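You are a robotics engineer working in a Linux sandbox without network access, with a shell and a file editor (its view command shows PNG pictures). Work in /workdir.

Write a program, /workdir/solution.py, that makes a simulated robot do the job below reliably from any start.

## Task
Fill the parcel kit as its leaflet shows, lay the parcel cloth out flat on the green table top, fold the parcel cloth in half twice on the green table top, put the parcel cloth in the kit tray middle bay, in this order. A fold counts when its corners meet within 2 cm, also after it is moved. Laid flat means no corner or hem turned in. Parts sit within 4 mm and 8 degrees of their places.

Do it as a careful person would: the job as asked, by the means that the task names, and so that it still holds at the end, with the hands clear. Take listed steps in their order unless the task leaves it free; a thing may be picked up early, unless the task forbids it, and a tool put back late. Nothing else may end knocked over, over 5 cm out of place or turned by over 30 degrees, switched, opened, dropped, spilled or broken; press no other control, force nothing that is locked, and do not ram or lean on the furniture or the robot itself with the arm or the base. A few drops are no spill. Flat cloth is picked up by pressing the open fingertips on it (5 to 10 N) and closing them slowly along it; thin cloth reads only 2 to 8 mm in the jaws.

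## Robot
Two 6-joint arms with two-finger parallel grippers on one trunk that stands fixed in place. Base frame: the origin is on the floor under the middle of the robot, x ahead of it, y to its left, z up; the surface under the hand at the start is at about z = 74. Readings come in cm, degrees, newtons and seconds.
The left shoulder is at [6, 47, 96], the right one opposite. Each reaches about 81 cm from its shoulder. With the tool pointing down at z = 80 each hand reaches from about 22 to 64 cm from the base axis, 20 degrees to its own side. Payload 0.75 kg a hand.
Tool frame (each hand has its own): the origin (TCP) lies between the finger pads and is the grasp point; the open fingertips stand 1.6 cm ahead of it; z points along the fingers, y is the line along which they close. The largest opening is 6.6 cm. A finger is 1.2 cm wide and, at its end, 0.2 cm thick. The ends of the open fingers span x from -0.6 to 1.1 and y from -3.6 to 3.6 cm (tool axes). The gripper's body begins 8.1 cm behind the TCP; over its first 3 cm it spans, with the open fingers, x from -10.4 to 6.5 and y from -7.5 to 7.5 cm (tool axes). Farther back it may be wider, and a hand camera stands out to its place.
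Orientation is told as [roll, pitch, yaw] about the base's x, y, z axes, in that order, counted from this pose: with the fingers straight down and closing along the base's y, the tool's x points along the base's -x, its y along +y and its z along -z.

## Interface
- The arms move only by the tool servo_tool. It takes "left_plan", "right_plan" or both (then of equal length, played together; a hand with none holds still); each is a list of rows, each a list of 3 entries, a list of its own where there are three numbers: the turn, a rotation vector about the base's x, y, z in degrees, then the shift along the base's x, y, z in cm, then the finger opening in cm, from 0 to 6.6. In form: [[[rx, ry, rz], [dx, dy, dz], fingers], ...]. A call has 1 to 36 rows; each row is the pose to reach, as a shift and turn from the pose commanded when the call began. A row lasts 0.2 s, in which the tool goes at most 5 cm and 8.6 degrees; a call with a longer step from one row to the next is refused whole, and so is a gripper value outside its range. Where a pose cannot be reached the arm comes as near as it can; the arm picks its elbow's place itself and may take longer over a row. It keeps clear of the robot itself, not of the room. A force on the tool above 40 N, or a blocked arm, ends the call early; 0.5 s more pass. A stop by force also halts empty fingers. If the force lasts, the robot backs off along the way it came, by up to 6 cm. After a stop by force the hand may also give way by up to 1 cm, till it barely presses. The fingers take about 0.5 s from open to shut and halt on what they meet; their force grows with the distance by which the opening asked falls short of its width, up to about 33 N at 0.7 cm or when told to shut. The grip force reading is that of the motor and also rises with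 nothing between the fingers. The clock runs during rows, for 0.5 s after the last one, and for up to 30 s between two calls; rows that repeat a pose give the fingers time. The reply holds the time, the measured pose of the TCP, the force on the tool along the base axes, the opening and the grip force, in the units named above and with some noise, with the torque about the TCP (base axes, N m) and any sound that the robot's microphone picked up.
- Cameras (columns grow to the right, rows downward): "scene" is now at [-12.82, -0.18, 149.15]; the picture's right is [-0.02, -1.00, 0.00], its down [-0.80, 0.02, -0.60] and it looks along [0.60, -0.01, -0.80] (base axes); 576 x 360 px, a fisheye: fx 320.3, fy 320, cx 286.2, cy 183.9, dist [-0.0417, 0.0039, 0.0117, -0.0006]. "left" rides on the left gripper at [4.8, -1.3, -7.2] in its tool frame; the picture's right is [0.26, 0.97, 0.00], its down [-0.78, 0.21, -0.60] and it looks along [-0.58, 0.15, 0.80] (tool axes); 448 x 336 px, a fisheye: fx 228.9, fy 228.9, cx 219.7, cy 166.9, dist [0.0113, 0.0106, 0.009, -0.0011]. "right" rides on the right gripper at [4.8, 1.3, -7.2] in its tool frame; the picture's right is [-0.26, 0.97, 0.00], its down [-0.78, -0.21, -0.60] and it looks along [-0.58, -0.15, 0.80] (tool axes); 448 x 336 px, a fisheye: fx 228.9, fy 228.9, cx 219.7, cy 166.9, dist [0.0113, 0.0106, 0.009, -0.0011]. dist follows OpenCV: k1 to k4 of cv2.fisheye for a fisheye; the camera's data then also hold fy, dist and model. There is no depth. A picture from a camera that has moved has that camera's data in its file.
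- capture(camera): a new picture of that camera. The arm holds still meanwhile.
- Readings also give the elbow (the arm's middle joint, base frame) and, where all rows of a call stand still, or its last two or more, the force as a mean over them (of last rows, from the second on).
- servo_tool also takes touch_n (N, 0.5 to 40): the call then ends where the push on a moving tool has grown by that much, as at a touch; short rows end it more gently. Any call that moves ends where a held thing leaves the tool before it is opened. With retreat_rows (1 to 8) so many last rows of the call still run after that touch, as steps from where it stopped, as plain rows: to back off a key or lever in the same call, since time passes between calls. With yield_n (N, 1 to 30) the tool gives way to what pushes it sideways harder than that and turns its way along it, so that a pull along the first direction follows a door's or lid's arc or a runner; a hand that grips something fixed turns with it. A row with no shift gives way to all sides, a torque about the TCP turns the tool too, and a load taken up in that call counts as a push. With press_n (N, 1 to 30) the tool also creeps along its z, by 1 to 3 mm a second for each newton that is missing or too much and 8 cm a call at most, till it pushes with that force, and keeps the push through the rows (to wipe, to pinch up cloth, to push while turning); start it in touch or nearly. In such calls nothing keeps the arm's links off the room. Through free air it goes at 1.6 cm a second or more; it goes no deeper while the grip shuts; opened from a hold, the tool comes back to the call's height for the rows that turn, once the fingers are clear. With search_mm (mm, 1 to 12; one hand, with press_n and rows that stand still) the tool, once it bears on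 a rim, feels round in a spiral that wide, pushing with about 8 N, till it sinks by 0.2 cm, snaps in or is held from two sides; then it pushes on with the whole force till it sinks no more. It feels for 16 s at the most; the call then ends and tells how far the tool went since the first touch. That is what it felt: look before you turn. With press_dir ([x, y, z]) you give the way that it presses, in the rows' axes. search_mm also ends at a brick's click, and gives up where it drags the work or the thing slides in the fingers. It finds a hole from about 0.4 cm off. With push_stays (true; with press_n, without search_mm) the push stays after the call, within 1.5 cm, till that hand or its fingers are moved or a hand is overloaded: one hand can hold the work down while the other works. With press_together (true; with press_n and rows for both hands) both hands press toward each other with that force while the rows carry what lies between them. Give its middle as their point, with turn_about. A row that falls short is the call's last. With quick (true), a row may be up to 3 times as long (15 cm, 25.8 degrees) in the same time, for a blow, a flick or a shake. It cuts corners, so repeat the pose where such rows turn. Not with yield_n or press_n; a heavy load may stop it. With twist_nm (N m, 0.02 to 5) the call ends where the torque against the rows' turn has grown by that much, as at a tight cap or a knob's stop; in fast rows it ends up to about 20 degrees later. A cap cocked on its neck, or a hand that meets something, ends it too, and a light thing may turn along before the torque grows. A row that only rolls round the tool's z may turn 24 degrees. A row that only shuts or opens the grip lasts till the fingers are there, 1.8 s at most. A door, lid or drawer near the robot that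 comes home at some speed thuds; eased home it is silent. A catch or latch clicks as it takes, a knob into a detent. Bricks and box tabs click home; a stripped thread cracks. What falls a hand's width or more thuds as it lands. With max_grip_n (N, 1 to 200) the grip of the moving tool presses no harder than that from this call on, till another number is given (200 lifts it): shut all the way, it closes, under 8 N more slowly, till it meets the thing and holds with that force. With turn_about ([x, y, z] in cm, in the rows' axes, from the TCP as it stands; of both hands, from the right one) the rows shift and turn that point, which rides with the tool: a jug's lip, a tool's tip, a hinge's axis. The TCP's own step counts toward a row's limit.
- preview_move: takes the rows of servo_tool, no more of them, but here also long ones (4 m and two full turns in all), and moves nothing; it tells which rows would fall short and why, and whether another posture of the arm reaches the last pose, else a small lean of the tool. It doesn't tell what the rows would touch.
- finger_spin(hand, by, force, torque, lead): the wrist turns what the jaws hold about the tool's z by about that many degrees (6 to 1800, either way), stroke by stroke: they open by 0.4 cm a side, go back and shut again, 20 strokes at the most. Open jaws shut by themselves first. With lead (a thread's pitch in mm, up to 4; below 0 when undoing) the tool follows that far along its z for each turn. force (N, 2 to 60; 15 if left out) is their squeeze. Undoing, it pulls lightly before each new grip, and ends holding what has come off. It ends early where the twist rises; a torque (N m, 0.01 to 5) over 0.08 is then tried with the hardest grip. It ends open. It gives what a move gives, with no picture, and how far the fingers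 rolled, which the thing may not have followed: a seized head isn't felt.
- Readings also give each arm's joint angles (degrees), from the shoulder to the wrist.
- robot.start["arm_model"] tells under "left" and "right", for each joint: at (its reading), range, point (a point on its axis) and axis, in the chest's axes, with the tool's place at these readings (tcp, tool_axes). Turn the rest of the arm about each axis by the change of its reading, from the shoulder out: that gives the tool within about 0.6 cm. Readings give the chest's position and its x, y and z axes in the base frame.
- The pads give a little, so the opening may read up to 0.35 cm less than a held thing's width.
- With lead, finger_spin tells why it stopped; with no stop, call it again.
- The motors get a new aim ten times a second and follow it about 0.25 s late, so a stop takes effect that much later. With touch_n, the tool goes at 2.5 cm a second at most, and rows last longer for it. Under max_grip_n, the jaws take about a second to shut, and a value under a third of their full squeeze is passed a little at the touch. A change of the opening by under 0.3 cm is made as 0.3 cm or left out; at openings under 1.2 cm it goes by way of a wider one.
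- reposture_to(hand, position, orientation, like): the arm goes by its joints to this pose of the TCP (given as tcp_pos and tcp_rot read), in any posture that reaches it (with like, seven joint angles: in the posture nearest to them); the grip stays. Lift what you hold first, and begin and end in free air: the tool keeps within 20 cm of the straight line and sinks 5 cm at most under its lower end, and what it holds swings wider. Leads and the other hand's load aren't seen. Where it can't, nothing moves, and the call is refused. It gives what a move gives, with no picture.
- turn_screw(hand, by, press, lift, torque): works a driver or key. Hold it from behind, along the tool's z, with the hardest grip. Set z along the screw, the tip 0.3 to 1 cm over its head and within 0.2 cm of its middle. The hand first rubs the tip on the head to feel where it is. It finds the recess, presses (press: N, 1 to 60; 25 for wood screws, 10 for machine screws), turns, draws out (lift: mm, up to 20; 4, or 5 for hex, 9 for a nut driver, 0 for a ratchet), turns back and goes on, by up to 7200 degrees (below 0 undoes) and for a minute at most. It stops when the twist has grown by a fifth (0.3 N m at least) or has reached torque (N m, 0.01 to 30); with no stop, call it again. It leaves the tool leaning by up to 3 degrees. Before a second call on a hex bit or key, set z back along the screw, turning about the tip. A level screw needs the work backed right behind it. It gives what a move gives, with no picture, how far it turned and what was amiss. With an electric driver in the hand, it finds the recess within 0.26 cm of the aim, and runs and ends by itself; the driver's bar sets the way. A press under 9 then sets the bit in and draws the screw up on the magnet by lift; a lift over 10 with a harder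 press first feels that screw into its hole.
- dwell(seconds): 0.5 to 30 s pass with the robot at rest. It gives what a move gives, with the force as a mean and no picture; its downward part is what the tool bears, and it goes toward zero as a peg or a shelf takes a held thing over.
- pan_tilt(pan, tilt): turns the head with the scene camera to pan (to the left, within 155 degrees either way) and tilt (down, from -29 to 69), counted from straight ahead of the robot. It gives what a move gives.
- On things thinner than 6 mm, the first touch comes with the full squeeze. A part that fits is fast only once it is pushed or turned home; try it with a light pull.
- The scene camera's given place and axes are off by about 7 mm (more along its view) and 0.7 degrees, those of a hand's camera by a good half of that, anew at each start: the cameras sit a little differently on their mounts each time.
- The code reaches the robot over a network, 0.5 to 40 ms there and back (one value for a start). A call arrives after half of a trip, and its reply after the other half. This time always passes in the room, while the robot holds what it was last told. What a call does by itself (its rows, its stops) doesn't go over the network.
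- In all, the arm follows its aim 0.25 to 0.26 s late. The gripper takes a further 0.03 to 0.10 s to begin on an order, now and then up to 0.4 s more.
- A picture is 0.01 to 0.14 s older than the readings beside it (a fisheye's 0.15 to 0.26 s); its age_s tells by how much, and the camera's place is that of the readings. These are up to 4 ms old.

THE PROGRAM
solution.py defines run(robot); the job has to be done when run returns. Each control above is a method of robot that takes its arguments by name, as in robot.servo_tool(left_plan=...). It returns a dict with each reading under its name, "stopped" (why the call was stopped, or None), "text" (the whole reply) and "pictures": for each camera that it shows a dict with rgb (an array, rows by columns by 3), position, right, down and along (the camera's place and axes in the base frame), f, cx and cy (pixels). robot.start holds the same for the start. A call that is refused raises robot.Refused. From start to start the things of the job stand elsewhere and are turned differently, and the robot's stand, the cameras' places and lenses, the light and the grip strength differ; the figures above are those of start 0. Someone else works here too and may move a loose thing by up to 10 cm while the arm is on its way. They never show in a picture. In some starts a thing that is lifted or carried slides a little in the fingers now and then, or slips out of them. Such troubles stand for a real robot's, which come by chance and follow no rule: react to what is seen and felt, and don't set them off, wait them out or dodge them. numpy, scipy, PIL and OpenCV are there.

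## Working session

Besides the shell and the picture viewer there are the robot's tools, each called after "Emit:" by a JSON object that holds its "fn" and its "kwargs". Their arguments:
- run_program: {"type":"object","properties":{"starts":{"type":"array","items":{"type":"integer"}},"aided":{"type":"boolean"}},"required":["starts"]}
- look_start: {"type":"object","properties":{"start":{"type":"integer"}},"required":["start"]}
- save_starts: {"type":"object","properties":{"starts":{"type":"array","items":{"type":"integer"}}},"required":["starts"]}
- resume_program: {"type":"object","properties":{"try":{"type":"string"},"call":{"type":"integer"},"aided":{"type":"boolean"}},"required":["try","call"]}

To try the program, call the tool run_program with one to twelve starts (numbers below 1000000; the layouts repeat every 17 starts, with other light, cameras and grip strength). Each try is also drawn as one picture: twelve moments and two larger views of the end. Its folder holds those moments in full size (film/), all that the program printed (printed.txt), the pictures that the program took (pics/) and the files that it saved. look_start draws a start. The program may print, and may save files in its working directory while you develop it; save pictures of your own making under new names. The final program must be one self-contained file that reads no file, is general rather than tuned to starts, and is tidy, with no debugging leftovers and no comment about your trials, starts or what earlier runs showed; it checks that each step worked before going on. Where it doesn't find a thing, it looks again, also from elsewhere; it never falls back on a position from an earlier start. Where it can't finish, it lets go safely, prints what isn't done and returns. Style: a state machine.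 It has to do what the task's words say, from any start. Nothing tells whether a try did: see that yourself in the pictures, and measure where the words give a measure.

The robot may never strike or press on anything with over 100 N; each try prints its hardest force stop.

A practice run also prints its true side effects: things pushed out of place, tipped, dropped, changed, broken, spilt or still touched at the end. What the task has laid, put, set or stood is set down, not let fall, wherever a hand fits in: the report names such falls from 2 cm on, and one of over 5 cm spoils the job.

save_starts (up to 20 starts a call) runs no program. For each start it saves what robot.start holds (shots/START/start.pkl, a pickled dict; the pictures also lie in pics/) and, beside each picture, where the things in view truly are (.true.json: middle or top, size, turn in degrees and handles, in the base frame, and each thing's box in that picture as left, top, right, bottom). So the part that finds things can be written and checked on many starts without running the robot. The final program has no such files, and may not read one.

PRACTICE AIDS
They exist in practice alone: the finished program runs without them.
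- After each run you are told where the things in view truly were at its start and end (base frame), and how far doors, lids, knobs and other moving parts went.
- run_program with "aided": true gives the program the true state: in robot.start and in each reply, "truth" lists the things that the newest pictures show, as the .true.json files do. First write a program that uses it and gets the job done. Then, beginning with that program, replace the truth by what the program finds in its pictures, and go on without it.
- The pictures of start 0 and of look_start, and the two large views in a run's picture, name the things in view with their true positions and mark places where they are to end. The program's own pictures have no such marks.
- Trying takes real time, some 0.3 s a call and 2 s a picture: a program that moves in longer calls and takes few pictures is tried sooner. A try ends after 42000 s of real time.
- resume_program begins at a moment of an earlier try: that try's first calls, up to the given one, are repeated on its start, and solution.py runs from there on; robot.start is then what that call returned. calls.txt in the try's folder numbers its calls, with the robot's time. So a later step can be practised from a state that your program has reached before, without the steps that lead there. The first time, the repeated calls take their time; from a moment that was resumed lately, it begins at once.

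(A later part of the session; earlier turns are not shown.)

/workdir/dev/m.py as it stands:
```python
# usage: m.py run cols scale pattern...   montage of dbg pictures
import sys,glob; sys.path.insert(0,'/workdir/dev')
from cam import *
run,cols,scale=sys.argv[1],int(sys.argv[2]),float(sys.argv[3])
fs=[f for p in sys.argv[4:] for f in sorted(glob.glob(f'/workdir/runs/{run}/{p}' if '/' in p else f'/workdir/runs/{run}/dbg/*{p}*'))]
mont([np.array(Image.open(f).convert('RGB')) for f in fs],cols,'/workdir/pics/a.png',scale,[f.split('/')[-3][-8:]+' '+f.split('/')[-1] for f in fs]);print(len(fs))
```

```bash
cd /workdir; for s in 0 1 2 3 5 6 8 13 15 4 10 16; do echo "== $s $(grep -m1 ' V ' runs/010_start$s/log.txt | cut -d' ' -f4-)"; sed -n '/STATE spread/,$p' runs/010_start$s/log.txt | grep -E 'span|room|RETRY|TEXT|outlier|SHOT (taut|flat)|lifted' | awk '!/SHOT/ || !s[$4]++' | sed 's/tips.*//; s/ w .*//' | cut -c1-170 | head -7; done
```

```text
== 0 {'rel': 0, 'f1': 0, 'f2': 0, 'st': 0}
[46 140] room 3.95 21.12 3.23
[54 167] lifted (0.20 0.20)
[65 181] span 36.50 0.70
[66 181] SHOT taut ((37.30 27.60 107.30) (40.80 26.70 80.60) (38.50 -12.10 80.30) (36.90 -11.00 105.00)) open 0.13 top 107.90 d01 26.9 d32 24.8 d03 38.7 d12 38.9
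[76 196] SHOT flat ((19.10 27.70 74.80) (47.90 27.30 74.10) (47.50 -14.40 74.10) (18.50 -12.60 74.80)) open 0.98 top 75.30 d01 28.8 d32 29.1 d03 40.3 d12 41.7
[86 217] RETRY a move was stopped: stopped in row 4 (left hand): the held thing left the tool; the commanded pose is now the measured one
[94 237] lifted (0.17 0.36)
== 1 {'rel': 1, 'f1': 1, 'f2': 1, 'st': 0}
[49 144] room 6.05 27.21 4.27
[59 166] lifted (0.79 0.16)
[64 172] span 22.32 2.68
[65 172] SHOT taut ((35.70 19.90 92.70) (41.60 22.90 79.00) (37.50 -1.60 79.30) (36.60 -4.80 106.70)) open 0.11 top 108.30 d01 15.2 d32 27.6 d03 28.4 d12 24.8
[77 194] SHOT flat ((32.80 16.70 74.10) (51.70 23.80 74.20) (51.60 -2.50 74.10) (22.90 -3.90 74.20)) open 0.63 top 78.80 d01 20.2 d32 28.7 d03 22.8 d12 26.3
[79 194] RETRY no plan for f1
== 2 {'rel': 0, 'f1': 2, 'f2': 2, 'st': 1}
[60 181] room 3.83 21.07 3.17
[68 210] lifted (0.14 0.16)
[73 215] span 22.70 2.30
[74 215] SHOT taut ((37.30 19.20 92.00) (43.40 16.60 76.90) (37.00 -2.20 79.60) (38.70 -3.00 107.70)) open 0.12 top 108.80 d01 16.5 d32 28.2 d03 27.2 d12 20.0
[84 229] SHOT flat ((31.30 20.30 74.10) (48.20 14.70 74.10) (46.60 -4.70 74.10) (22.50 -3.80 75.70)) open 0.57 top 77.90 d01 17.7 d32 24.2 d03 25.7 d12 19.5
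[95 251] RETRY a move was stopped: stopped in row 5 (left hand): the held thing left the tool; the commanded pose is now the measured one
[104 262] lifted (0.35 0.19)
== 3 {'rel': 1, 'f1': 3, 'f2': 0, 'st': 1}
[58 178] room 5.08 21.69 3.79
[66 209] lifted (0.24 0.19)
[76 223] span 34.94 1.06
[77 223] SHOT taut ((37.00 27.60 106.20) (39.30 26.30 79.80) (38.40 -11.00 80.40) (36.90 -10.10 104.90)) open 0.09 top 108.10 d01 26.5 d32 24.6 d03 37.7 d12 37.3
[89 240] SHOT flat ((19.90 28.40 74.50) (48.30 27.70 74.10) (48.20 -13.80 74.10) (19.10 -11.60 74.10)) open 0.97 top 75.40 d01 28.4 d32 29.2 d03 40.0 d12 41.5
[99 255] lifted (0.00 0.14)
[101 260] RETRY a pinch caught no cloth
== 5 {'rel': 0, 'f1': 4, 'f2': 1, 'st': 0}
[50 152] room -1.50 20.40 1.50
[55 165] learn: outlier right [ 0.04 -0.14  0.01 -0.52 -0.26  0.9 ]
[59 177] lifted (0.43 0.00)
[61 181] RETRY a pinch caught no cloth
[69 193] lifted (0.36 0.29)
[74 199] span 19.53 5.47
[75 199] SHOT taut ((33.10 14.60 93.40) (38.40 17.60 81.10) (32.80 -1.40 82.80) (34.10 -2.00 106.60)) open 0.12 top 109.80 d01 13.7 d32 23.8 d03 21.2 d12 19.9
== 6 {'rel': 1, 'f1': 0, 'f2': 2, 'st': 0}
[54 162] room 9.37 26.73 5.00
[63 186] lifted (0.32 0.18)
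[68 192] span 22.62 2.38
[69 192] SHOT taut ((38.80 18.20 91.30) (45.70 17.50 83.60) (38.40 -0.70 80.10) (36.70 -4.60 107.00)) open 0.14 top 108.30 d01 10.4 d32 27.2 d03 27.8 d12 20.0
[81 214] SHOT flat ((36.00 22.30 74.10) (54.80 20.70 74.10) (51.10 -2.90 74.20) (22.20 -3.30 74.20)) open 0.65 top 78.30 d01 18.9 d32 28.9 d03 29.0 d12 23.9
[83 214] RETRY no plan for f1
== 8 {'rel': 0, 'f1': 1, 'f2': 0, 'st': 1}
[55 165] room 2.99 23.78 2.74
[64 185] lifted (0.18 0.18)
[76 201] span 37.18 1.22
[77 201] SHOT taut ((38.40 26.90 108.40) (39.10 28.20 80.00) (36.90 -12.80 79.20) (37.80 -11.10 108.00)) open 0.11 top 108.40 d01 28.4 d32 28.9 d03 38.0 d12 41.0
[88 216] SHOT flat ((24.20 27.70 76.00) (48.00 28.50 74.10) (48.70 -12.90 74.10) (24.40 -12.50 76.00)) open 0.89 top 76.00 d01 23.9 d32 24.4 d03 40.2 d12 41.4
[98 232] lifted (0.00 0.85)
[100 236] learn: outlier right [-0.06  0.35 -0.97  0.02  0.72  0.04]
== 13 {'rel': 1, 'f1': 2, 'f2': 1, 'st': 1}
[52 160] room 4.83 21.57 3.67
[61 182] lifted (0.25 0.20)
[66 189] span 18.93 6.07
[67 189] SHOT taut ((30.90 26.80 96.40) (36.30 15.10 77.50) (39.00 -4.40 80.20) (32.70 -2.90 103.80)) open 0.14 top 108.20 d01 22.9 d32 24.5 d03 30.6 d12 19.9
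[80 210] SHOT flat ((27.00 19.80 74.10) (46.60 12.60 74.10) (45.40 -7.90 74.10) (16.80 -4.10 74.70)) open 0.64 top 77.10 d01 20.9 d32 28.8 d03 26.1 d12 20.6
[90 228] lifted (0.00 0.20)
[92 232] RETRY a pinch caught no cloth
== 15 {'rel': 0, 'f1': 3, 'f2': 2, 'st': 0}
[46 138] room 9.70 22.90 5.00
[56 166] lifted (0.20 0.23)
[62 174] span 25.55 2.45
[63 174] SHOT taut ((37.50 21.60 106.20) (39.70 8.40 84.10) (37.10 -8.60 89.80) (36.60 -3.80 91.30)) open 0.16 top 107.90 d01 25.8 d32 5.1 d03 29.5 d12 18.1
[74 191] SHOT flat ((20.50 21.90 74.10) (46.30 10.30 74.10) (35.80 -11.70 74.10) (32.50 -3.40 74.10)) open 0.51 top 78.20 d01 28.2 d32 8.9 d03 28.0 d12 24.5
[85 209] lifted (0.00 0.00)
[87 213] RETRY a pinch caught no cloth
== 4 {'rel': 1, 'f1': 4, 'f2': 0, 'st': 0}
[78 212] learn: outlier left [-0.04  0.68 -1.4   0.1   0.74 -0.12]
[81 212] room 7.25 26.97 4.88
[88 229] lifted (0.36)
[96 252] room 7.25 26.97 4.88
[105 281] RETRY a move was stopped: stopped in row 4 (right hand): the held thing left the tool; the commanded pose is now the measured one
[113 296] lifted (0.41 0.29)
[116 300] RETRY a move was stopped: stopped in row 15 (right hand): the held thing left the tool; the commanded pose is now the measured one
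== 10 {'rel': 0, 'f1': 0, 'f2': 1, 'st': 1}
[95 251] room 7.70 22.90 5.00
[104 276] lifted (0.15 0.00)
[106 280] RETRY a pinch caught no cloth
[114 296] lifted (0.39 0.78)
[125 309] span 36.27 0.93
[126 309] SHOT taut ((37.30 27.10 107.60) (45.50 21.00 90.10) (36.60 -8.80 79.60) (36.90 -11.10 108.80)) open 0.16 top 108.90 d01 20.3 d32 29.3 d03 38.2 d12 32.9
[137 326] SHOT flat ((20.70 27.10 74.40) (39.90 19.10 74.70) (48.70 -9.20 74.10) (19.00 -11.10 74.10)) open 0.74 top 76.60 d01 20.8 d32 29.8 d03 38.2 d12 29.6
== 16 {'rel': 1, 'f1': 1, 'f2': 2, 'st': 1}
[87 225] room 8.23 26.87 5.00
[96 261] lifted (0.32 0.00)
[98 265] RETRY a pinch caught no cloth
[106 282] lifted (0.40 0.23)
[111 288] span 18.72 6.28
[112 288] SHOT taut ((35.90 17.90 107.70) (40.50 17.90 84.30) (39.00 0.30 82.70) (34.00 -4.40 105.00)) open 0.13 top 108.70 d01 23.8 d32 23.3 d03 22.5 d12 17.7
[124 306] SHOT flat ((25.60 18.60 75.20) (49.40 20.60 74.10) (51.80 -0.50 74.10) (23.00 -4.30 74.10)) open 0.53 top 78.70 d01 23.9 d32 29.0 d03 23.1 d12 21.2
```

```bash
cd /workdir && python3 dev/m.py '010_start*' 4 0.9 '*_taut_scene*' && cp pics/a.png pics/b.png && python3 dev/m.py '010_start*' 4 0.9 '*_flat_scene*'
```

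```text
11
11
```

View /workdir/pics/b.png

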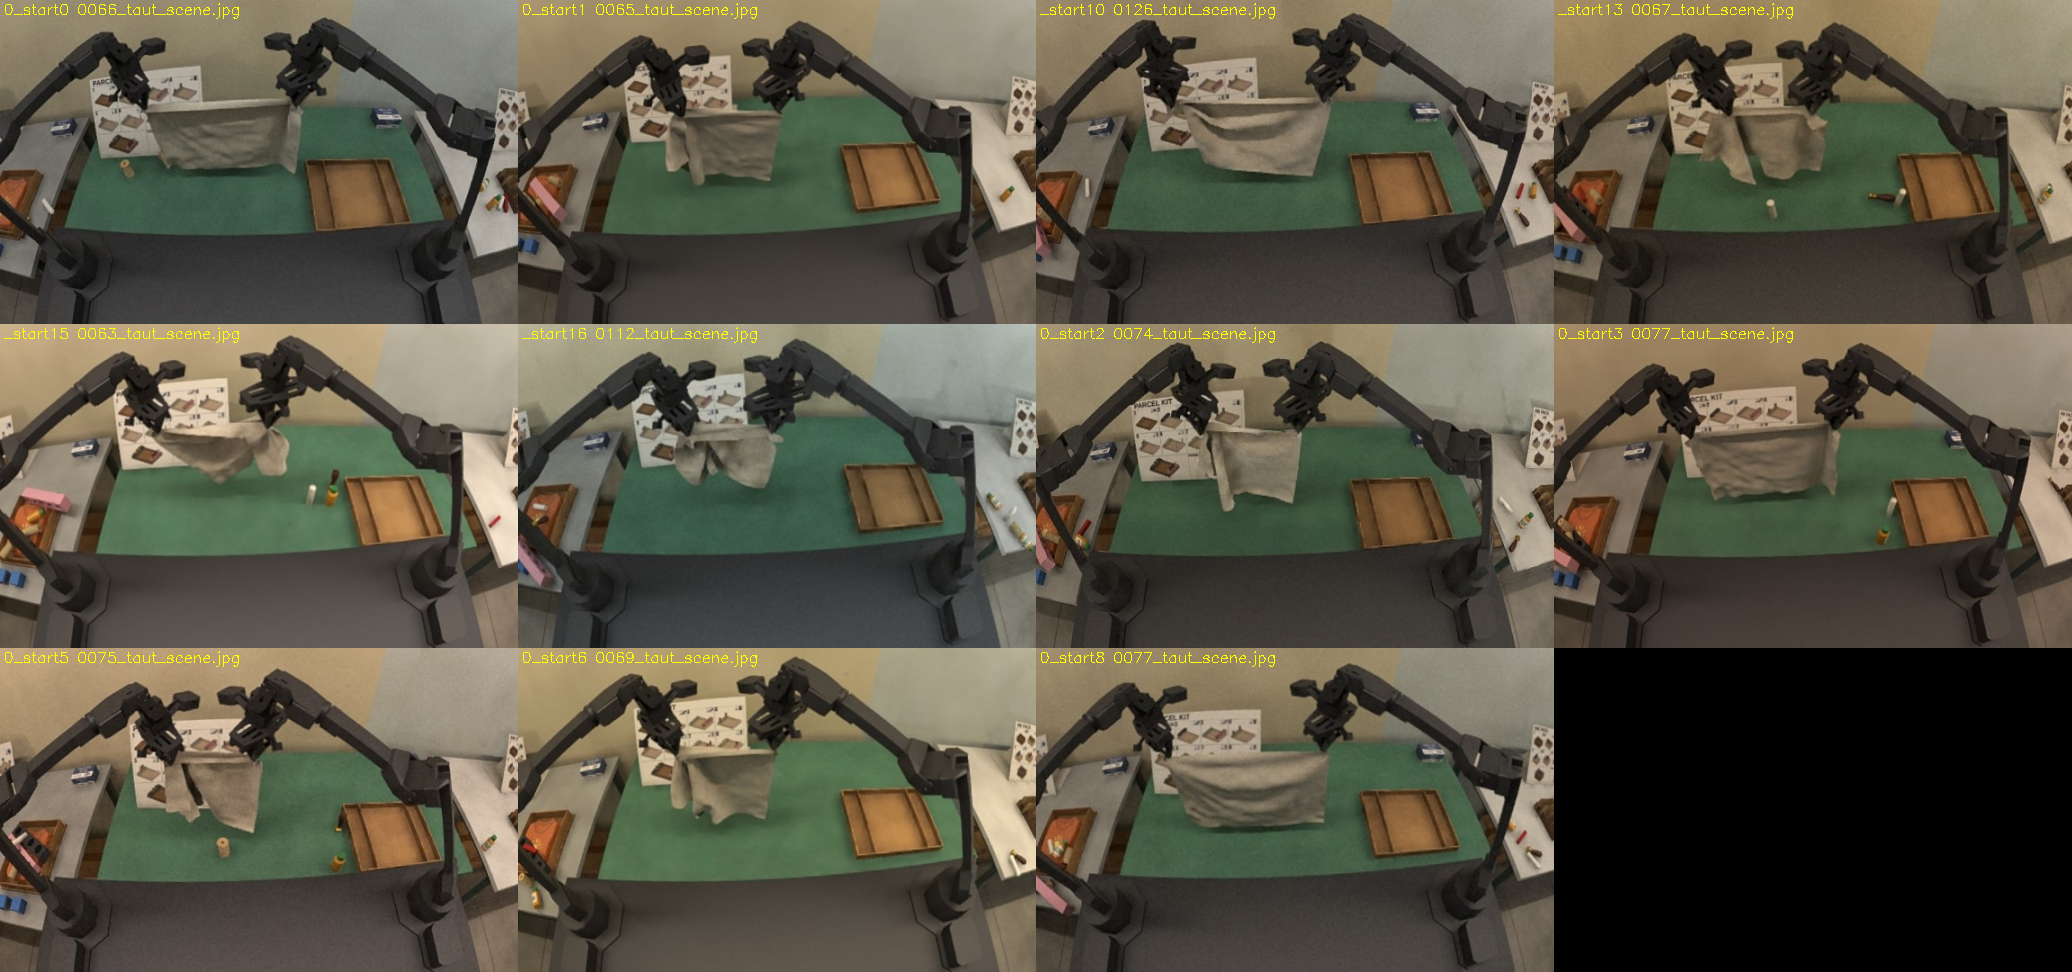

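View /workdir/pics/a.png

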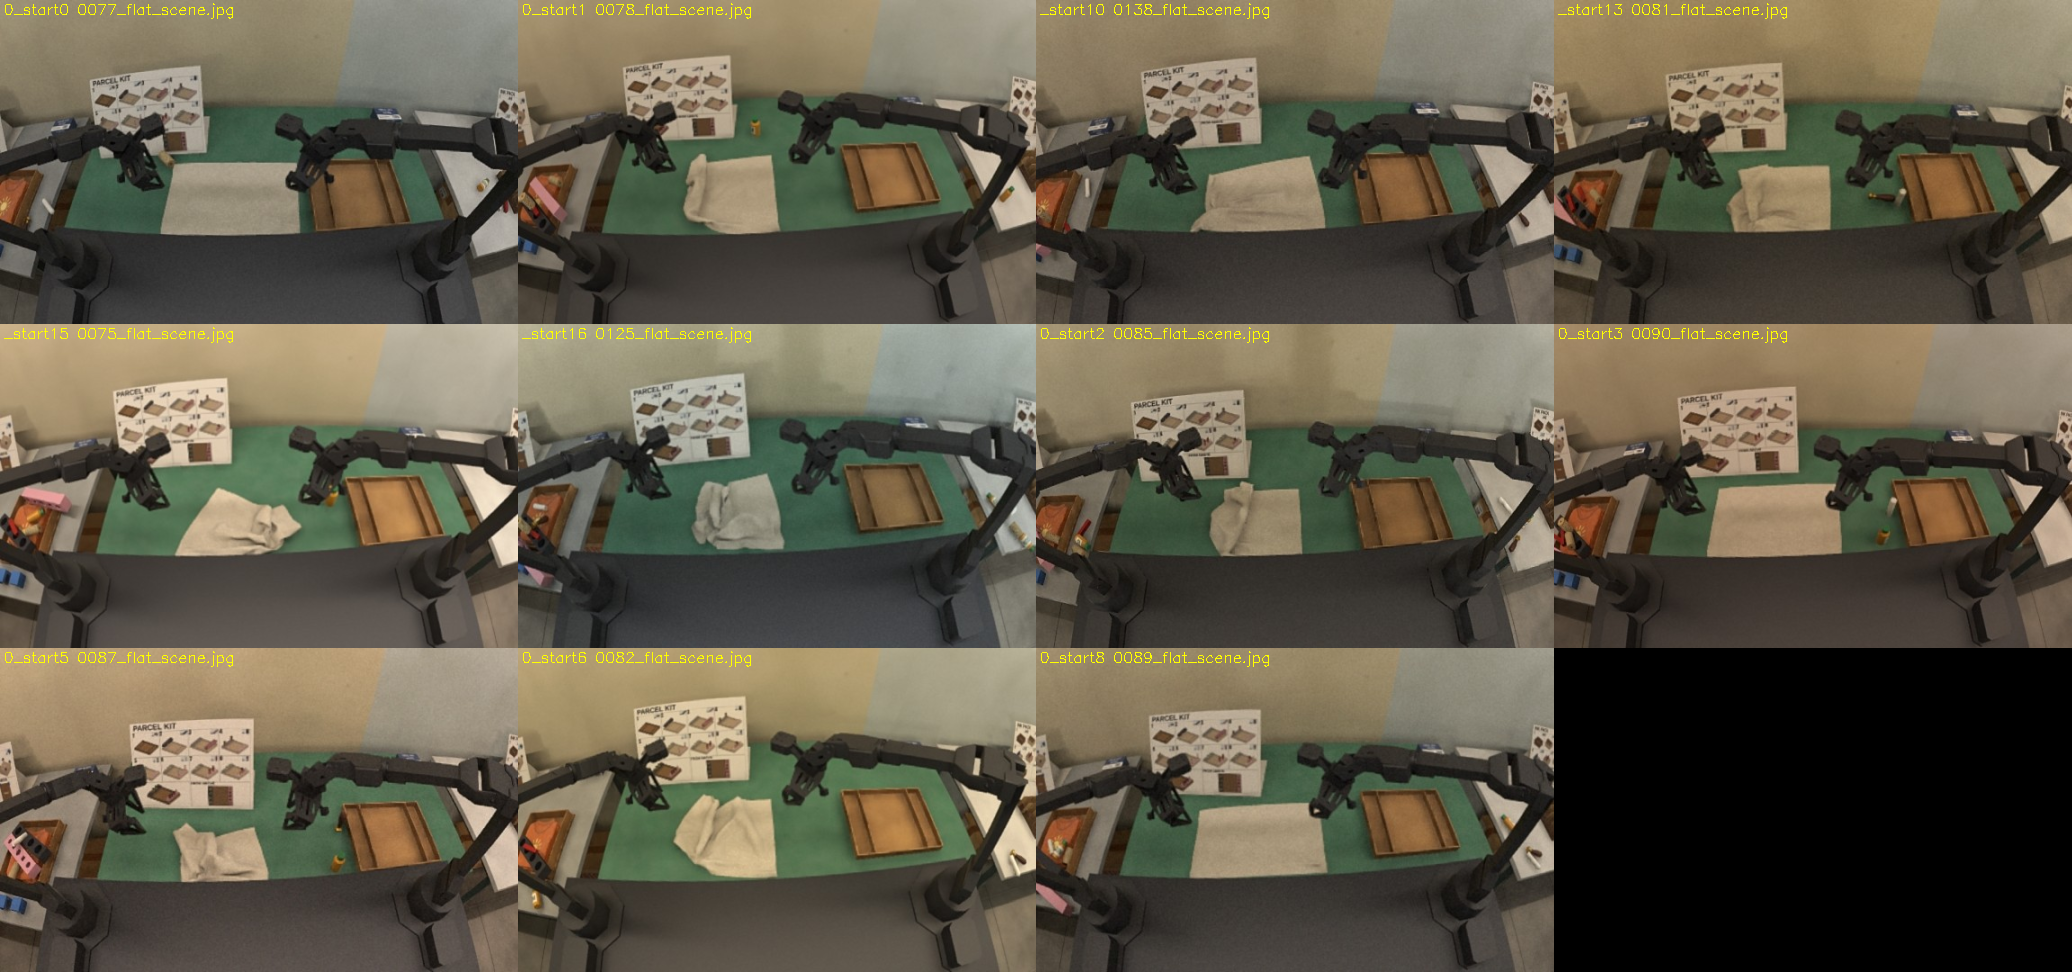

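```bash
cd /workdir && ls && wc -l src/*.py dev/*.py && ls runs
```

```text
dev
pics
runs
shots
solution.py
src
start0
   324 src/a_base.py
   537 src/b_vision.py
    58 src/c_calib.py
   285 src/d_rig.py
   233 src/e_find.py
   450 src/f_kit.py
   132 src/g_cloth.py
   111 src/z_job.py
     8 dev/build.py
    27 dev/cal1.py
    32 dev/cal2.py
     6 dev/cal2g.py
    34 dev/cal3.py
    32 dev/cal4.py
    27 dev/cam.py
    30 dev/carve.py
    31 dev/col.py
    31 dev/d1.py
    71 dev/dbg.py
   101 dev/e1.py
   154 dev/e2.py
    38 dev/fake.py
    90 dev/fit0.py
    24 dev/kin.py
  2130 dev/lib.py
     6 dev/m.py
    20 dev/t1.py
     6 dev/t10.py
    47 dev/t11.py
     9 dev/t12.py
    14 dev/t13.py
    10 dev/t2.py
    40 dev/t3.py
    19 dev/t4.py
    21 dev/t5.py
    15 dev/t6.py
    13 dev/t7.py
    32 dev/t8.py
    19 dev/t9.py
  5267 total
002_start0
003_start0
003_start10
003_start7
004_start0
005_start0
006_start0
007_start0
008_start0
008_start1
008_start2
009_start0
009_start1
009_start13
009_start15
009_start2
009_start3
009_start4
009_start5
009_start6
009_start8
010_start0
010_start1
010_start10
010_start13
010_start15
010_start16
010_start2
010_start3
010_start4
010_start5
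010_start6
010_start8
```

```bash
cd /workdir && cat src/g_cloth.py && cat dev/e2.py
```

```text
# ---------------------------------------------------------------- handling cloth

LONG, SHORT = 40.0, 30.0
LEANS = np.array([np.zeros(3)] + [angle * axis for angle in (12, 24, 36, 48) for axis in ring(12)])


def trailing(end, away, length, drag):
    """Stops that lay hanging cloth down so that it trails from end in the direction away."""
    shares = np.array([1.1, 1.0, 0.75, 0.5, 0.25, 0.1, 0.0])[:, None]
    bow = 0.09 * length * np.sin(np.pi * np.minimum(shares, 1))
    return end + ((length + drag) * shares - bow) * away + length * shares * Z


def arching(start, end):
    """Stops that carry a hem over from start to end."""
    shares, heights = np.array([[0.06, 0.28, 0.5, 0.75, 0.93, 1.0], [0.12, 0.3, 0.36, 0.27, 0.12, 0.0]])[..., None]
    return start + shares * (end - start) + heights * norm(end - start) * Z


class Grab:
    """Where a hand pinches cloth, the heading along which it closes, and the stops it is carried through.

    A stop is a place for the fingertips; spins are the hand's turns about the vertical there.
    """

    def __init__(self, point, closing, opening, stops=(), spins=0.0, slack=20):
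        self.point, self.closing, self.opening, self.slack = on_table(point), closing, opening, slack
        self.stops, self.spins = stops, spins * np.ones(len(stops))


class Hands:
    """Pinches cloth with one hand or both, and carries it."""

    PUSH = 7.0

    def __init__(self, rig, cloth):
        self.rig, self.cloth = rig, cloth

    @property
    def holding(self):
        return [arm for arm in self.rig.arms if arm.grip == 0 and not arm.load and arm.width > 0.07]

    def stances(self, arm, point, yaw):
        """Poses and costs for holding the fingertips at a point."""
        R = np.array([rot(lean) for lean in LEANS]) @ tool(yaw)
        poses = pose(point - R @ PAD, R)
        return poses, (norm(LEANS) / 30) ** 2 + self.rig.effort(arm, poses, poses, 1.5, [self.cloth])

    def courses(self, arm, grab):
        """For each yaw at which the hand may pinch: the poses and costs at the pinch and at each stop."""
        pitches = np.arange(-48, 49, 12)
        for flip, off in mesh((-90, 90), np.linspace(-grab.slack, grab.slack, 5)):
            yaw = grab.closing + flip + off
            R = tool(yaw, pitches)
            poses = pose(grab.point - R @ PAD, R)
            poses[:, 2, 3] += grab.point[2] - lowest_tip(poses)
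            costs = (pitches / 25) ** 2 + (off / 20) ** 2 + self.rig.effort(
                arm, poses, shifted(poses, 7 * Z), grab.opening, [self.cloth])
            if np.isfinite(costs).any():
                yield [(poses, costs)] + [self.stances(arm, stop, yaw + spin) for stop, spin in zip(grab.stops, grab.spins)]

    def together(self, choices, before, opening=1.5):
        """The cheapest cost and poses, one of each hand's choices, that keep the hands apart."""
        ranked = []
        for arm, (poses, costs) in choices.items():
            if before:
                jumps = np.abs(arm.ik(poses)[0] - arm.ik(before[arm])[0]).max(1)
                costs = np.where(jumps < 150, costs + norm(poses[:, :3, 2] - before[arm][:3, 2]), np.inf)
            best = np.argsort(costs)[:min(25, np.isfinite(costs).sum())]
            ranked.append([(costs[k], poses[k], arm.balls(poses[k], opening)) for k in best])
        for entries in sorted(itertools.product(*ranked), key=lambda entries: sum(e[0] for e in entries)):
            if len(entries) == 1 or apart(entries[0][2], entries[1][2]) > 2.2:
                return sum(e[0] for e in entries), {arm: e[1] for arm, e in zip(choices, entries)}
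        return np.inf, None

    def plan(self, grabs):
        """The cost, and the hands' poses at the pinch and at each stop."""
        def least(courses):
            return sum(costs.min() * (0.3 if k else 1) for course in courses for k, (_, costs) in enumerate(course))

        best = (np.inf, None)
        options = itertools.product(*(list(self.courses(arm, grab)) for arm, grab in grabs.items()))
        for courses in sorted(options, key=least)[:25]:
            total, plan = 0, []
            for choices in zip(*courses):
                if total + least([[c] for c in choices]) * 0.3 < best[0] > least(courses):
                    cost, poses = self.together(dict(zip(grabs, choices)), plan and plan[-1],
                                                1.5 if plan else max(g.opening for g in grabs.values()))
                    total += cost * (0.3 if plan else 1)
                    plan.append(poses)
            if len(plan) == len(courses[0]) and total < best[0]:
                best = (total, plan)
        return best

    def hover(self, grabs, poses):
        for arm in self.rig.arms:
            if arm in grabs:
                arm.grip = grabs[arm].opening
        self.rig.go_all({arm: shifted(poses[arm], 7 * Z) if arm in poses else arm.park for arm in self.rig.arms
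                         if arm in poses or norm(pos(arm.tcp) - pos(arm.park)) > 3})

    def press(self, poses, force):
        """Presses the fingertips down at these poses."""
        self.rig.must({arm: np.array([arm.pressing(arm.ik(T)[0], share * force) for share in (0.4, 0.8, 1)])
                       for arm, T in poses.items()}, free=False)

    def pinch(self, poses):
        rig = self.rig
        rig.glide({arm: [shifted(T, 1.0 * Z)] for arm, T in poses.items()})
        rig.glide({arm: [T] for arm, T in poses.items()}, 0.6, free=False)
        self.press(poses, self.PUSH)
        log('pressed', [(pos(a.tcp) - pos(T), a.force) for a, T in poses.items()])  # DBG
        low = {arm: shifted(T, (arm.tcp[2, 3] - T[2, 3]) * Z) for arm, T in poses.items() if arm.tcp[2, 3] < T[2, 3] - 0.2}
        if low:
            self.press(low, self.PUSH)
        rig.fingers({arm: 0 for arm in poses}, step=0.55)
        log('shut', [(pos(a.tcp) - pos(T), a.force, a.width) for a, T in poses.items()])  # DBG
        rig.glide({arm: [shifted(T, 1.5 * Z)] for arm, T in poses.items()}, 0.8, free=False)
        log('lifted', [a.width for a in poses])  # DBG
        if len(self.holding) < len(poses):
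            self.release(poses)
            raise Retry("a pinch caught no cloth")

    def carry(self, plan, step=2.0):
        self.rig.glide({arm: [poses[arm] for poses in plan] for arm in plan[0]}, step, free=False)
        if len(self.holding) < len(plan[0]):
            raise Retry("the cloth has left the fingers")

    def release(self, arms, opening=3.0):
        self.rig.fingers({arm: opening for arm in arms}, step=1.0)
        self.rig.glide({arm: [shifted(arm.tcp, 7 * Z)] for arm in arms}, 1.5)

# cloth physics experiment (aided): quick clearing, then lay, fold, fold, stow by the true corners
import os,glob,json,pickle
SEED=int(os.getcwd().split('start')[-1].split('_')[0]) if 'start' in os.getcwd() else 0
ORDER=[0,1,2,3,5,6,8,13,15,4,10,16]
IDX=ORDER.index(SEED) if SEED in ORDER else 0
V=dict(rel=IDX%2,f1=IDX%5,f2=IDX%3,st=IDX//2%2)
def tc(): return next((t for t in dbg.STATE['truth'] if t['name']=='parcel cloth'),None)
def corners(job): return apply(job.bias,np.array(tc()['own_corners']))
def shot(job,name,*arms):
    rig=job.rig
    for a in arms or (None,):
        v=rig.picture(a); snap(name+'_'+(a.name if a else 'scene'),v.rgb)
        keep('view%04d_%s'%(dbg.STATE['n'],name),dict(rgb=v.rgb,lens=v.lens,frame=v.frame,hidden=v.hidden,reference=v.reference,arm=a and a.name,truth=dbg.STATE['truth'],tcps=[b.tcp for b in rig.arms],bias=job.bias,tray=job.finder.tray.T,leaflet=job.finder.leaflet.T))
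    if tc():
        C=corners(job); d=lambda i,j:norm(C[i]-C[j])
        log('SHOT',name,C.round(1).tolist(),'open',tc()['lies_open'],'top',tc()['top_z'],'d01 %.1f d32 %.1f d03 %.1f d12 %.1f'%(d(0,1),d(3,2),d(0,3),d(1,2)),'w',rig.left.width,rig.right.width,'tips',*[apply(a.tcp,PAD).round(1) for a in arms])
def look(job,name,mid=None):
    rig=job.rig; L,R=rig.arms
    mid=corners(job).mean(0) if mid is None else mid
    for a in rig.arms: a.grip=OPEN
    g={a:rig.viewpoint(a,on_table(mid[:2]+(0,s*5)),33,range(-s*90-30,-s*90+31,15),(-25,-35,-15,-45)) for a,s in ((L,1),(R,-1))}
    g={a:T for a,T in g.items() if T is not None}
    if len(g)==2 and apart(L.balls(g[L],OPEN),R.balls(g[R],OPEN))<3: g.pop(L)
    rig.go_all(g); shot(job,name,*g); shot(job,name)
def clear(job):
    rig,f,kit=job.rig,job.finder,job.kit; L,R=rig.arms
    th=json.load(open(f'/workdir/shots/{SEED%17}/pics/000_scene.true.json'))['things']
    A,B=[],[]
    for t in f.parts:
        c=[x['centre'] for x in th if t.T is not None and x['name']==t.shape.name and norm(np.array(x['centre'])-t.middle)<2.2]
        if c: A.append(c[0][:2]);B.append(t.middle[:2])
    A,B=np.array(A),np.array(B); a,b=A-A.mean(0),B-B.mean(0)
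    Rz=turn(2,np.degrees(np.arctan2((a[:,0]*b[:,1]-a[:,1]*b[:,0]).sum(),(a*b).sum())))
    job.bias=pose(np.r_[B.mean(0)-Rz[:2,:2]@A.mean(0),0],Rz); log('bias',job.bias,len(A),np.abs(apply(job.bias,on_table(A))[:,:2]-B).max())
    job.yc=yc=8
    todo=[t for t in [f.black,f.pink]+f.parts if t.T is not None and t.middle[0]<61 and abs(t.middle[1]-yc)<(42 if isinstance(t.shape,Block) else 32)]
    dump={L:pose((25,84,92),tool(60)),R:pose((25,-92,92),tool(-60))}
    for _ in range(14):
        if not todo: break
        jobs={}
        for arm in (L,R):
            for t in sorted(todo,key=lambda t:norm(t.middle-arm.shoulder)):
                w=kit.picks(arm,t) if all(t is not o for o,_ in jobs.values()) else None
                if w and all(apart(arm.balls(w[0][1],OPEN),o.balls(T,OPEN))>6 for o,(_,T) in jobs.items()): jobs[arm]=(t,w[0][1]); break
        if not jobs: break
        try:
            for a,(t,T) in jobs.items(): a.grip=wide(t.shape); todo.remove(t)
            rig.go_all({a:backed(T,6) for a,(t,T) in jobs.items()})
            rig.glide({a:[T] for a,(t,T) in jobs.items()},2.5); rig.fingers({a:0 for a in jobs})
            log('clear',[(t.shape.name,a.width) for a,(t,T) in jobs.items()])
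            for a,(t,T) in jobs.items(): t.T=None
            rig.glide({a:[shifted(T,17*Z)] for a,(t,T) in jobs.items()},4)
            rig.go_all({a:dump[a] for a in jobs}); rig.fingers({a:OPEN for a in jobs})
        except Retry as e:
            log('RETRY',e); rig.fingers({a:OPEN for a in rig.arms}); [rig.rise(a) for a in rig.arms]
    rig.park(L,R); shot(job,'heap'); f.find_heap()
    for t in dbg.STATE['truth']:
        if 'leaflet' in t['name']:
            T=job.bias@pose(on_table(t['centre']),turn(2,t['yaw']+90))@pose((-9.65,0,0)); log('leaflet',f.leaflet.T,'true',T); f.leaflet.T=T
    f.front=f.tray.T[0,3]-17
    return 'spread'
def do(job,grabs,name):
    h=job.hands
    for k in range(6):
        cost,plan=h.plan(grabs)
        if plan or name!='f1': break
        g=grabs[job.rig.left]; g.point=g.point-.5*X; g.stops=g.stops+.5*X*np.linspace(-1,1,6)[:,None]; log('inward')
    log('plan',name,cost,plan and [list(p.values()) for p in (plan[0],plan[-1])])
    if not plan: raise Retry('no plan for '+name)
    h.hover(grabs,plan[0]); shot(job,name+'-above',*grabs)
    for k in range(2):
        try: h.pinch(plan[0]); break
        except Retry as e:
            log('RETRY',e); shot(job,name+'-missed',*grabs)
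            if k: raise
            h.rig.fingers({a:g.opening+.7 for a,g in grabs.items()})
    shot(job,name+'-pinched',*grabs)
    return plan
def spread(job):
    rig,f=job.rig,job.finder; L,R=rig.arms; h=job.hands=Hands(rig,f.cloth); yc=job.yc
    look(job,'heap'); C=corners(job); mid=apply(job.bias,tc()['centre'])
    i,j=(0,3) if C[[0,3],0].sum()<C[[1,2],0].sum() else (1,2)
    if C[i,1]<C[j,1]: i,j=j,i
    near=max(f.front+.6,18.8)+1.6; board=apply(f.leaflet.T,[[0,-21,0],[0,0,0]])[:,0].min()
    room=board-near-28.4; near+=np.clip((room-2.5)/2,0,2.5); drag=np.clip(board-near-28.4,1.5,5); log('room',room,near,drag)
    grabs={}
    for a,k,s in ((L,i,1),(R,j,-1)):
        d=unit((mid-C[k])*(1,1,0)); spin=wrap(-45*s-heading(d)); P=C[k]+2.3*d
        stops=[on_table(P+(0,3*s,0),9),np.array([39,yc+11*s,106.5]),*trailing(on_table((near,yc+18.3*s),.7),X,28.4,drag)]
        grabs[a]=Grab(P,heading(d)+90,4.0,stops,spin*np.r_[.3,np.ones(8)],30)
    if not h.plan(grabs)[1] and not getattr(job,'fetched',0):
        job.fetched=1; g=grabs[L]; E=np.array([37,7,75.])
        plan=do(job,{R:Grab(g.point,g.closing,4.0,[g.point+5*Z,E+5*Z,E],0,30)},'fetch'); h.carry(plan[1:]); h.release([R]); return 'spread'
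    plan=do(job,grabs,'lay'); h.carry(plan[1:3],2.5); f.cloth.T=None; shot(job,'hang')
    for half in np.r_[12.5,14,15.5,np.arange(16.8,21,.6)]:
        g={a:shifted(plan[2][a],(half-11)*s*Y) for a,s in ((L,1),(R,-1))}; h.carry([g],1.0)
        lag=(g[L]-g[R]-L.tcp+R.tcp)[1,3]
        if lag>.6: break
    log('span',2*half-lag,lag); half-=lag/2+.1; shot(job,'taut')
    h.carry([{a:shifted(p[a],(half-18.3)*s*Y) for a,s in ((L,1),(R,-1))} for p in plan[3:]])
    shot(job,'laid',L,R)
    if V['rel']: h.press({a:shifted(a.tcp,(TABLE+.1-lowest_tip(a.tcp))*Z) for a in (L,R)},3)
    h.release((L,R),4.0 if V['rel'] else 3.0); shot(job,'free',L,R)
    look(job,'flat')
    return 'fold1'
def fold1(job):
    rig=job.rig; L,R=rig.arms; h=job.hands; shot(job,'before1'); C=corners(job); m=V['f1']
    far=(1,2) if C[[0,3],0].sum()<C[[1,2],0].sum() else (0,3); i,j=far if C[far[0],1]>C[far[1],1] else far[::-1]
    grabs={}
    for a,k,o,s in ((L,i,j,1),(R,j,i,-1)):
        partner=k^1; u=unit((C[partner]-C[k])*(1,1,0)); v=unit((C[o]-C[k])*(1,1,0))
        iu,iv,closing,opening,spin=V.get('p1') or ((1.6,1.6,45,4,0),(1.6,1.6,45,4,90),(1.8,1.4,0,2.6,0),(.9,1.4,0,3,0),(1.3,1.8,90,2.6,0))[m]
        P=on_table(C[k]+iu*u+iv*v); E=on_table(C[partner]-V.get('e1',2.0)*u+iv*v,V.get('h1',.8))
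        grabs[a]=Grab(P,heading(u)-s*closing,opening,arching(P,E),s*spin*np.array([0,.3,.6,.9,1,1]),12)
    plan=do(job,grabs,'f1'); h.carry(plan[1:4]); shot(job,'f1-mid'); h.carry(plan[4:]); shot(job,'f1-over',L,R)
    h.release((L,R)); shot(job,'f1-free',L,R); look(job,'folded1',np.array([C[:,0].min()+9,C[:,1].mean(),74]))
    job.far=C[:,0].min()+15
    return 'fold2'
def fold2(job):
    rig=job.rig; L,R=rig.arms; h=job.hands; shot(job,'before2'); C=corners(job); m=V['f2']
    left=C[C[:,1]>C[:,1].mean()].mean(0); right=C[C[:,1]<C[:,1].mean()].mean(0)
    u=unit((right-left)*(1,1,0)); v=np.cross(Z,u); grabs={}
    for a,iu,iv,closing,opening,spin in V.get('p2') or ([(0,2.0,7.5,0,3,0)],[(0,1.0,7.5,0,3.4,0)],[(0,3.0,7.5,0,5,0)])[m]:
        P=on_table(left+iu*u+iv*v); E=on_table(right-V.get('e2',2.0)*u+iv*v,V.get('h2',1.0))
        grabs[rig.arms[a]]=Grab(P,heading(u)+closing,opening,arching(P,E),spin*np.array([0,.3,.6,.9,1,1]),12 if closing==0 else 45)
    plan=do(job,grabs,'f2'); h.carry(plan[1:4]); shot(job,'f2-mid'); h.carry(plan[4:6]); shot(job,'f2-late'); h.carry(plan[6:]); shot(job,'f2-over',*grabs)
    h.release(list(grabs)); shot(job,'f2-free',*grabs); job.frame=(right,u,v); look(job,'folded2',right-10*u+7.5*v)
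    return 'stow'
def stow(job):
    rig,f=job.rig,job.finder; L,R=rig.arms; h=job.hands; right,u,v=job.frame; shot(job,'before3')
    iu,opening=V.get('p3') or ((2.4,3.6),(1.2,3.6))[V['st']]
    P=on_table(right-(19.6-iu)*u+7.5*v); T=f.tray.T; length=18.0
    end=apply(T,(-9.2,0,TRAY.FLOOR+1.0)); way=trailing(end,T[:3,0],length,1.5); spin=wrap(heading(T[:,0])-heading(u))
    up=on_table(P+12*u,length+3); high=TABLE+length+12
    stops=[on_table(P+2*u,5),up,up*(1,1,0)+high*Z,way[0]*(1,1,0)+high*Z,*way]
    plan=do(job,{R:Grab(P,heading(u),opening,stops,spin*np.r_[0,0,.3,np.ones(8)],15)},'st')
    h.carry(plan[1:4]); shot(job,'st-hang'); h.carry(plan[4:6]); shot(job,'st-bay'); h.carry(plan[6:]); shot(job,'st-over',R)
    h.release([R]); shot(job,'st-free',R); rig.go(R,shifted(R.tcp,12*Z+8*X)); shot(job,'stowed',R); rig.park(L,R); shot(job,'stowed')
    return 'done'
Job.STATES.update(clear=clear,spread=spread,fold1=fold1,fold2=fold2,stow=stow,recover=lambda job:'done')
def run(robot):
    again=dbg.resumed(robot,globals())
    if again:
        q=json.load(open('/workdir/dev/queue.json')); V.update(q.pop(0)); json.dump(q,open('/workdir/dev/queue.json','w')); log('V',V)
        if V.get('stop'): Job.STATES[V['stop']]=lambda job:'done'
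        return again[0].run(again[1])
    log('V',V); job=Job(robot); job.wake()
    old=[l for l in open(f'/workdir/runs/009_start{SEED}/log.txt') if 'STATE take' in l] if os.path.exists(f'/workdir/runs/009_start{SEED}') else []
    if old:
        n,t=dbg.STATE['n'],dbg.STATE['t']; saved,_=dbg.restore(f'/workdir/runs/009_start{SEED}/keep/ck%04d.pkl'%int(old[0].split()[5]),robot,globals()); dbg.STATE.update(n=n,t=t)
        for a,b in zip(saved.rig.arms,job.rig.arms): a.q,a.command,a.leads,a.width=b.q,b.command,b.leads,b.width; a.distrust()
        job=saved
    else: job.calibrate(); job.survey()
    job.PATIENCE=99; job.run('clear')
```

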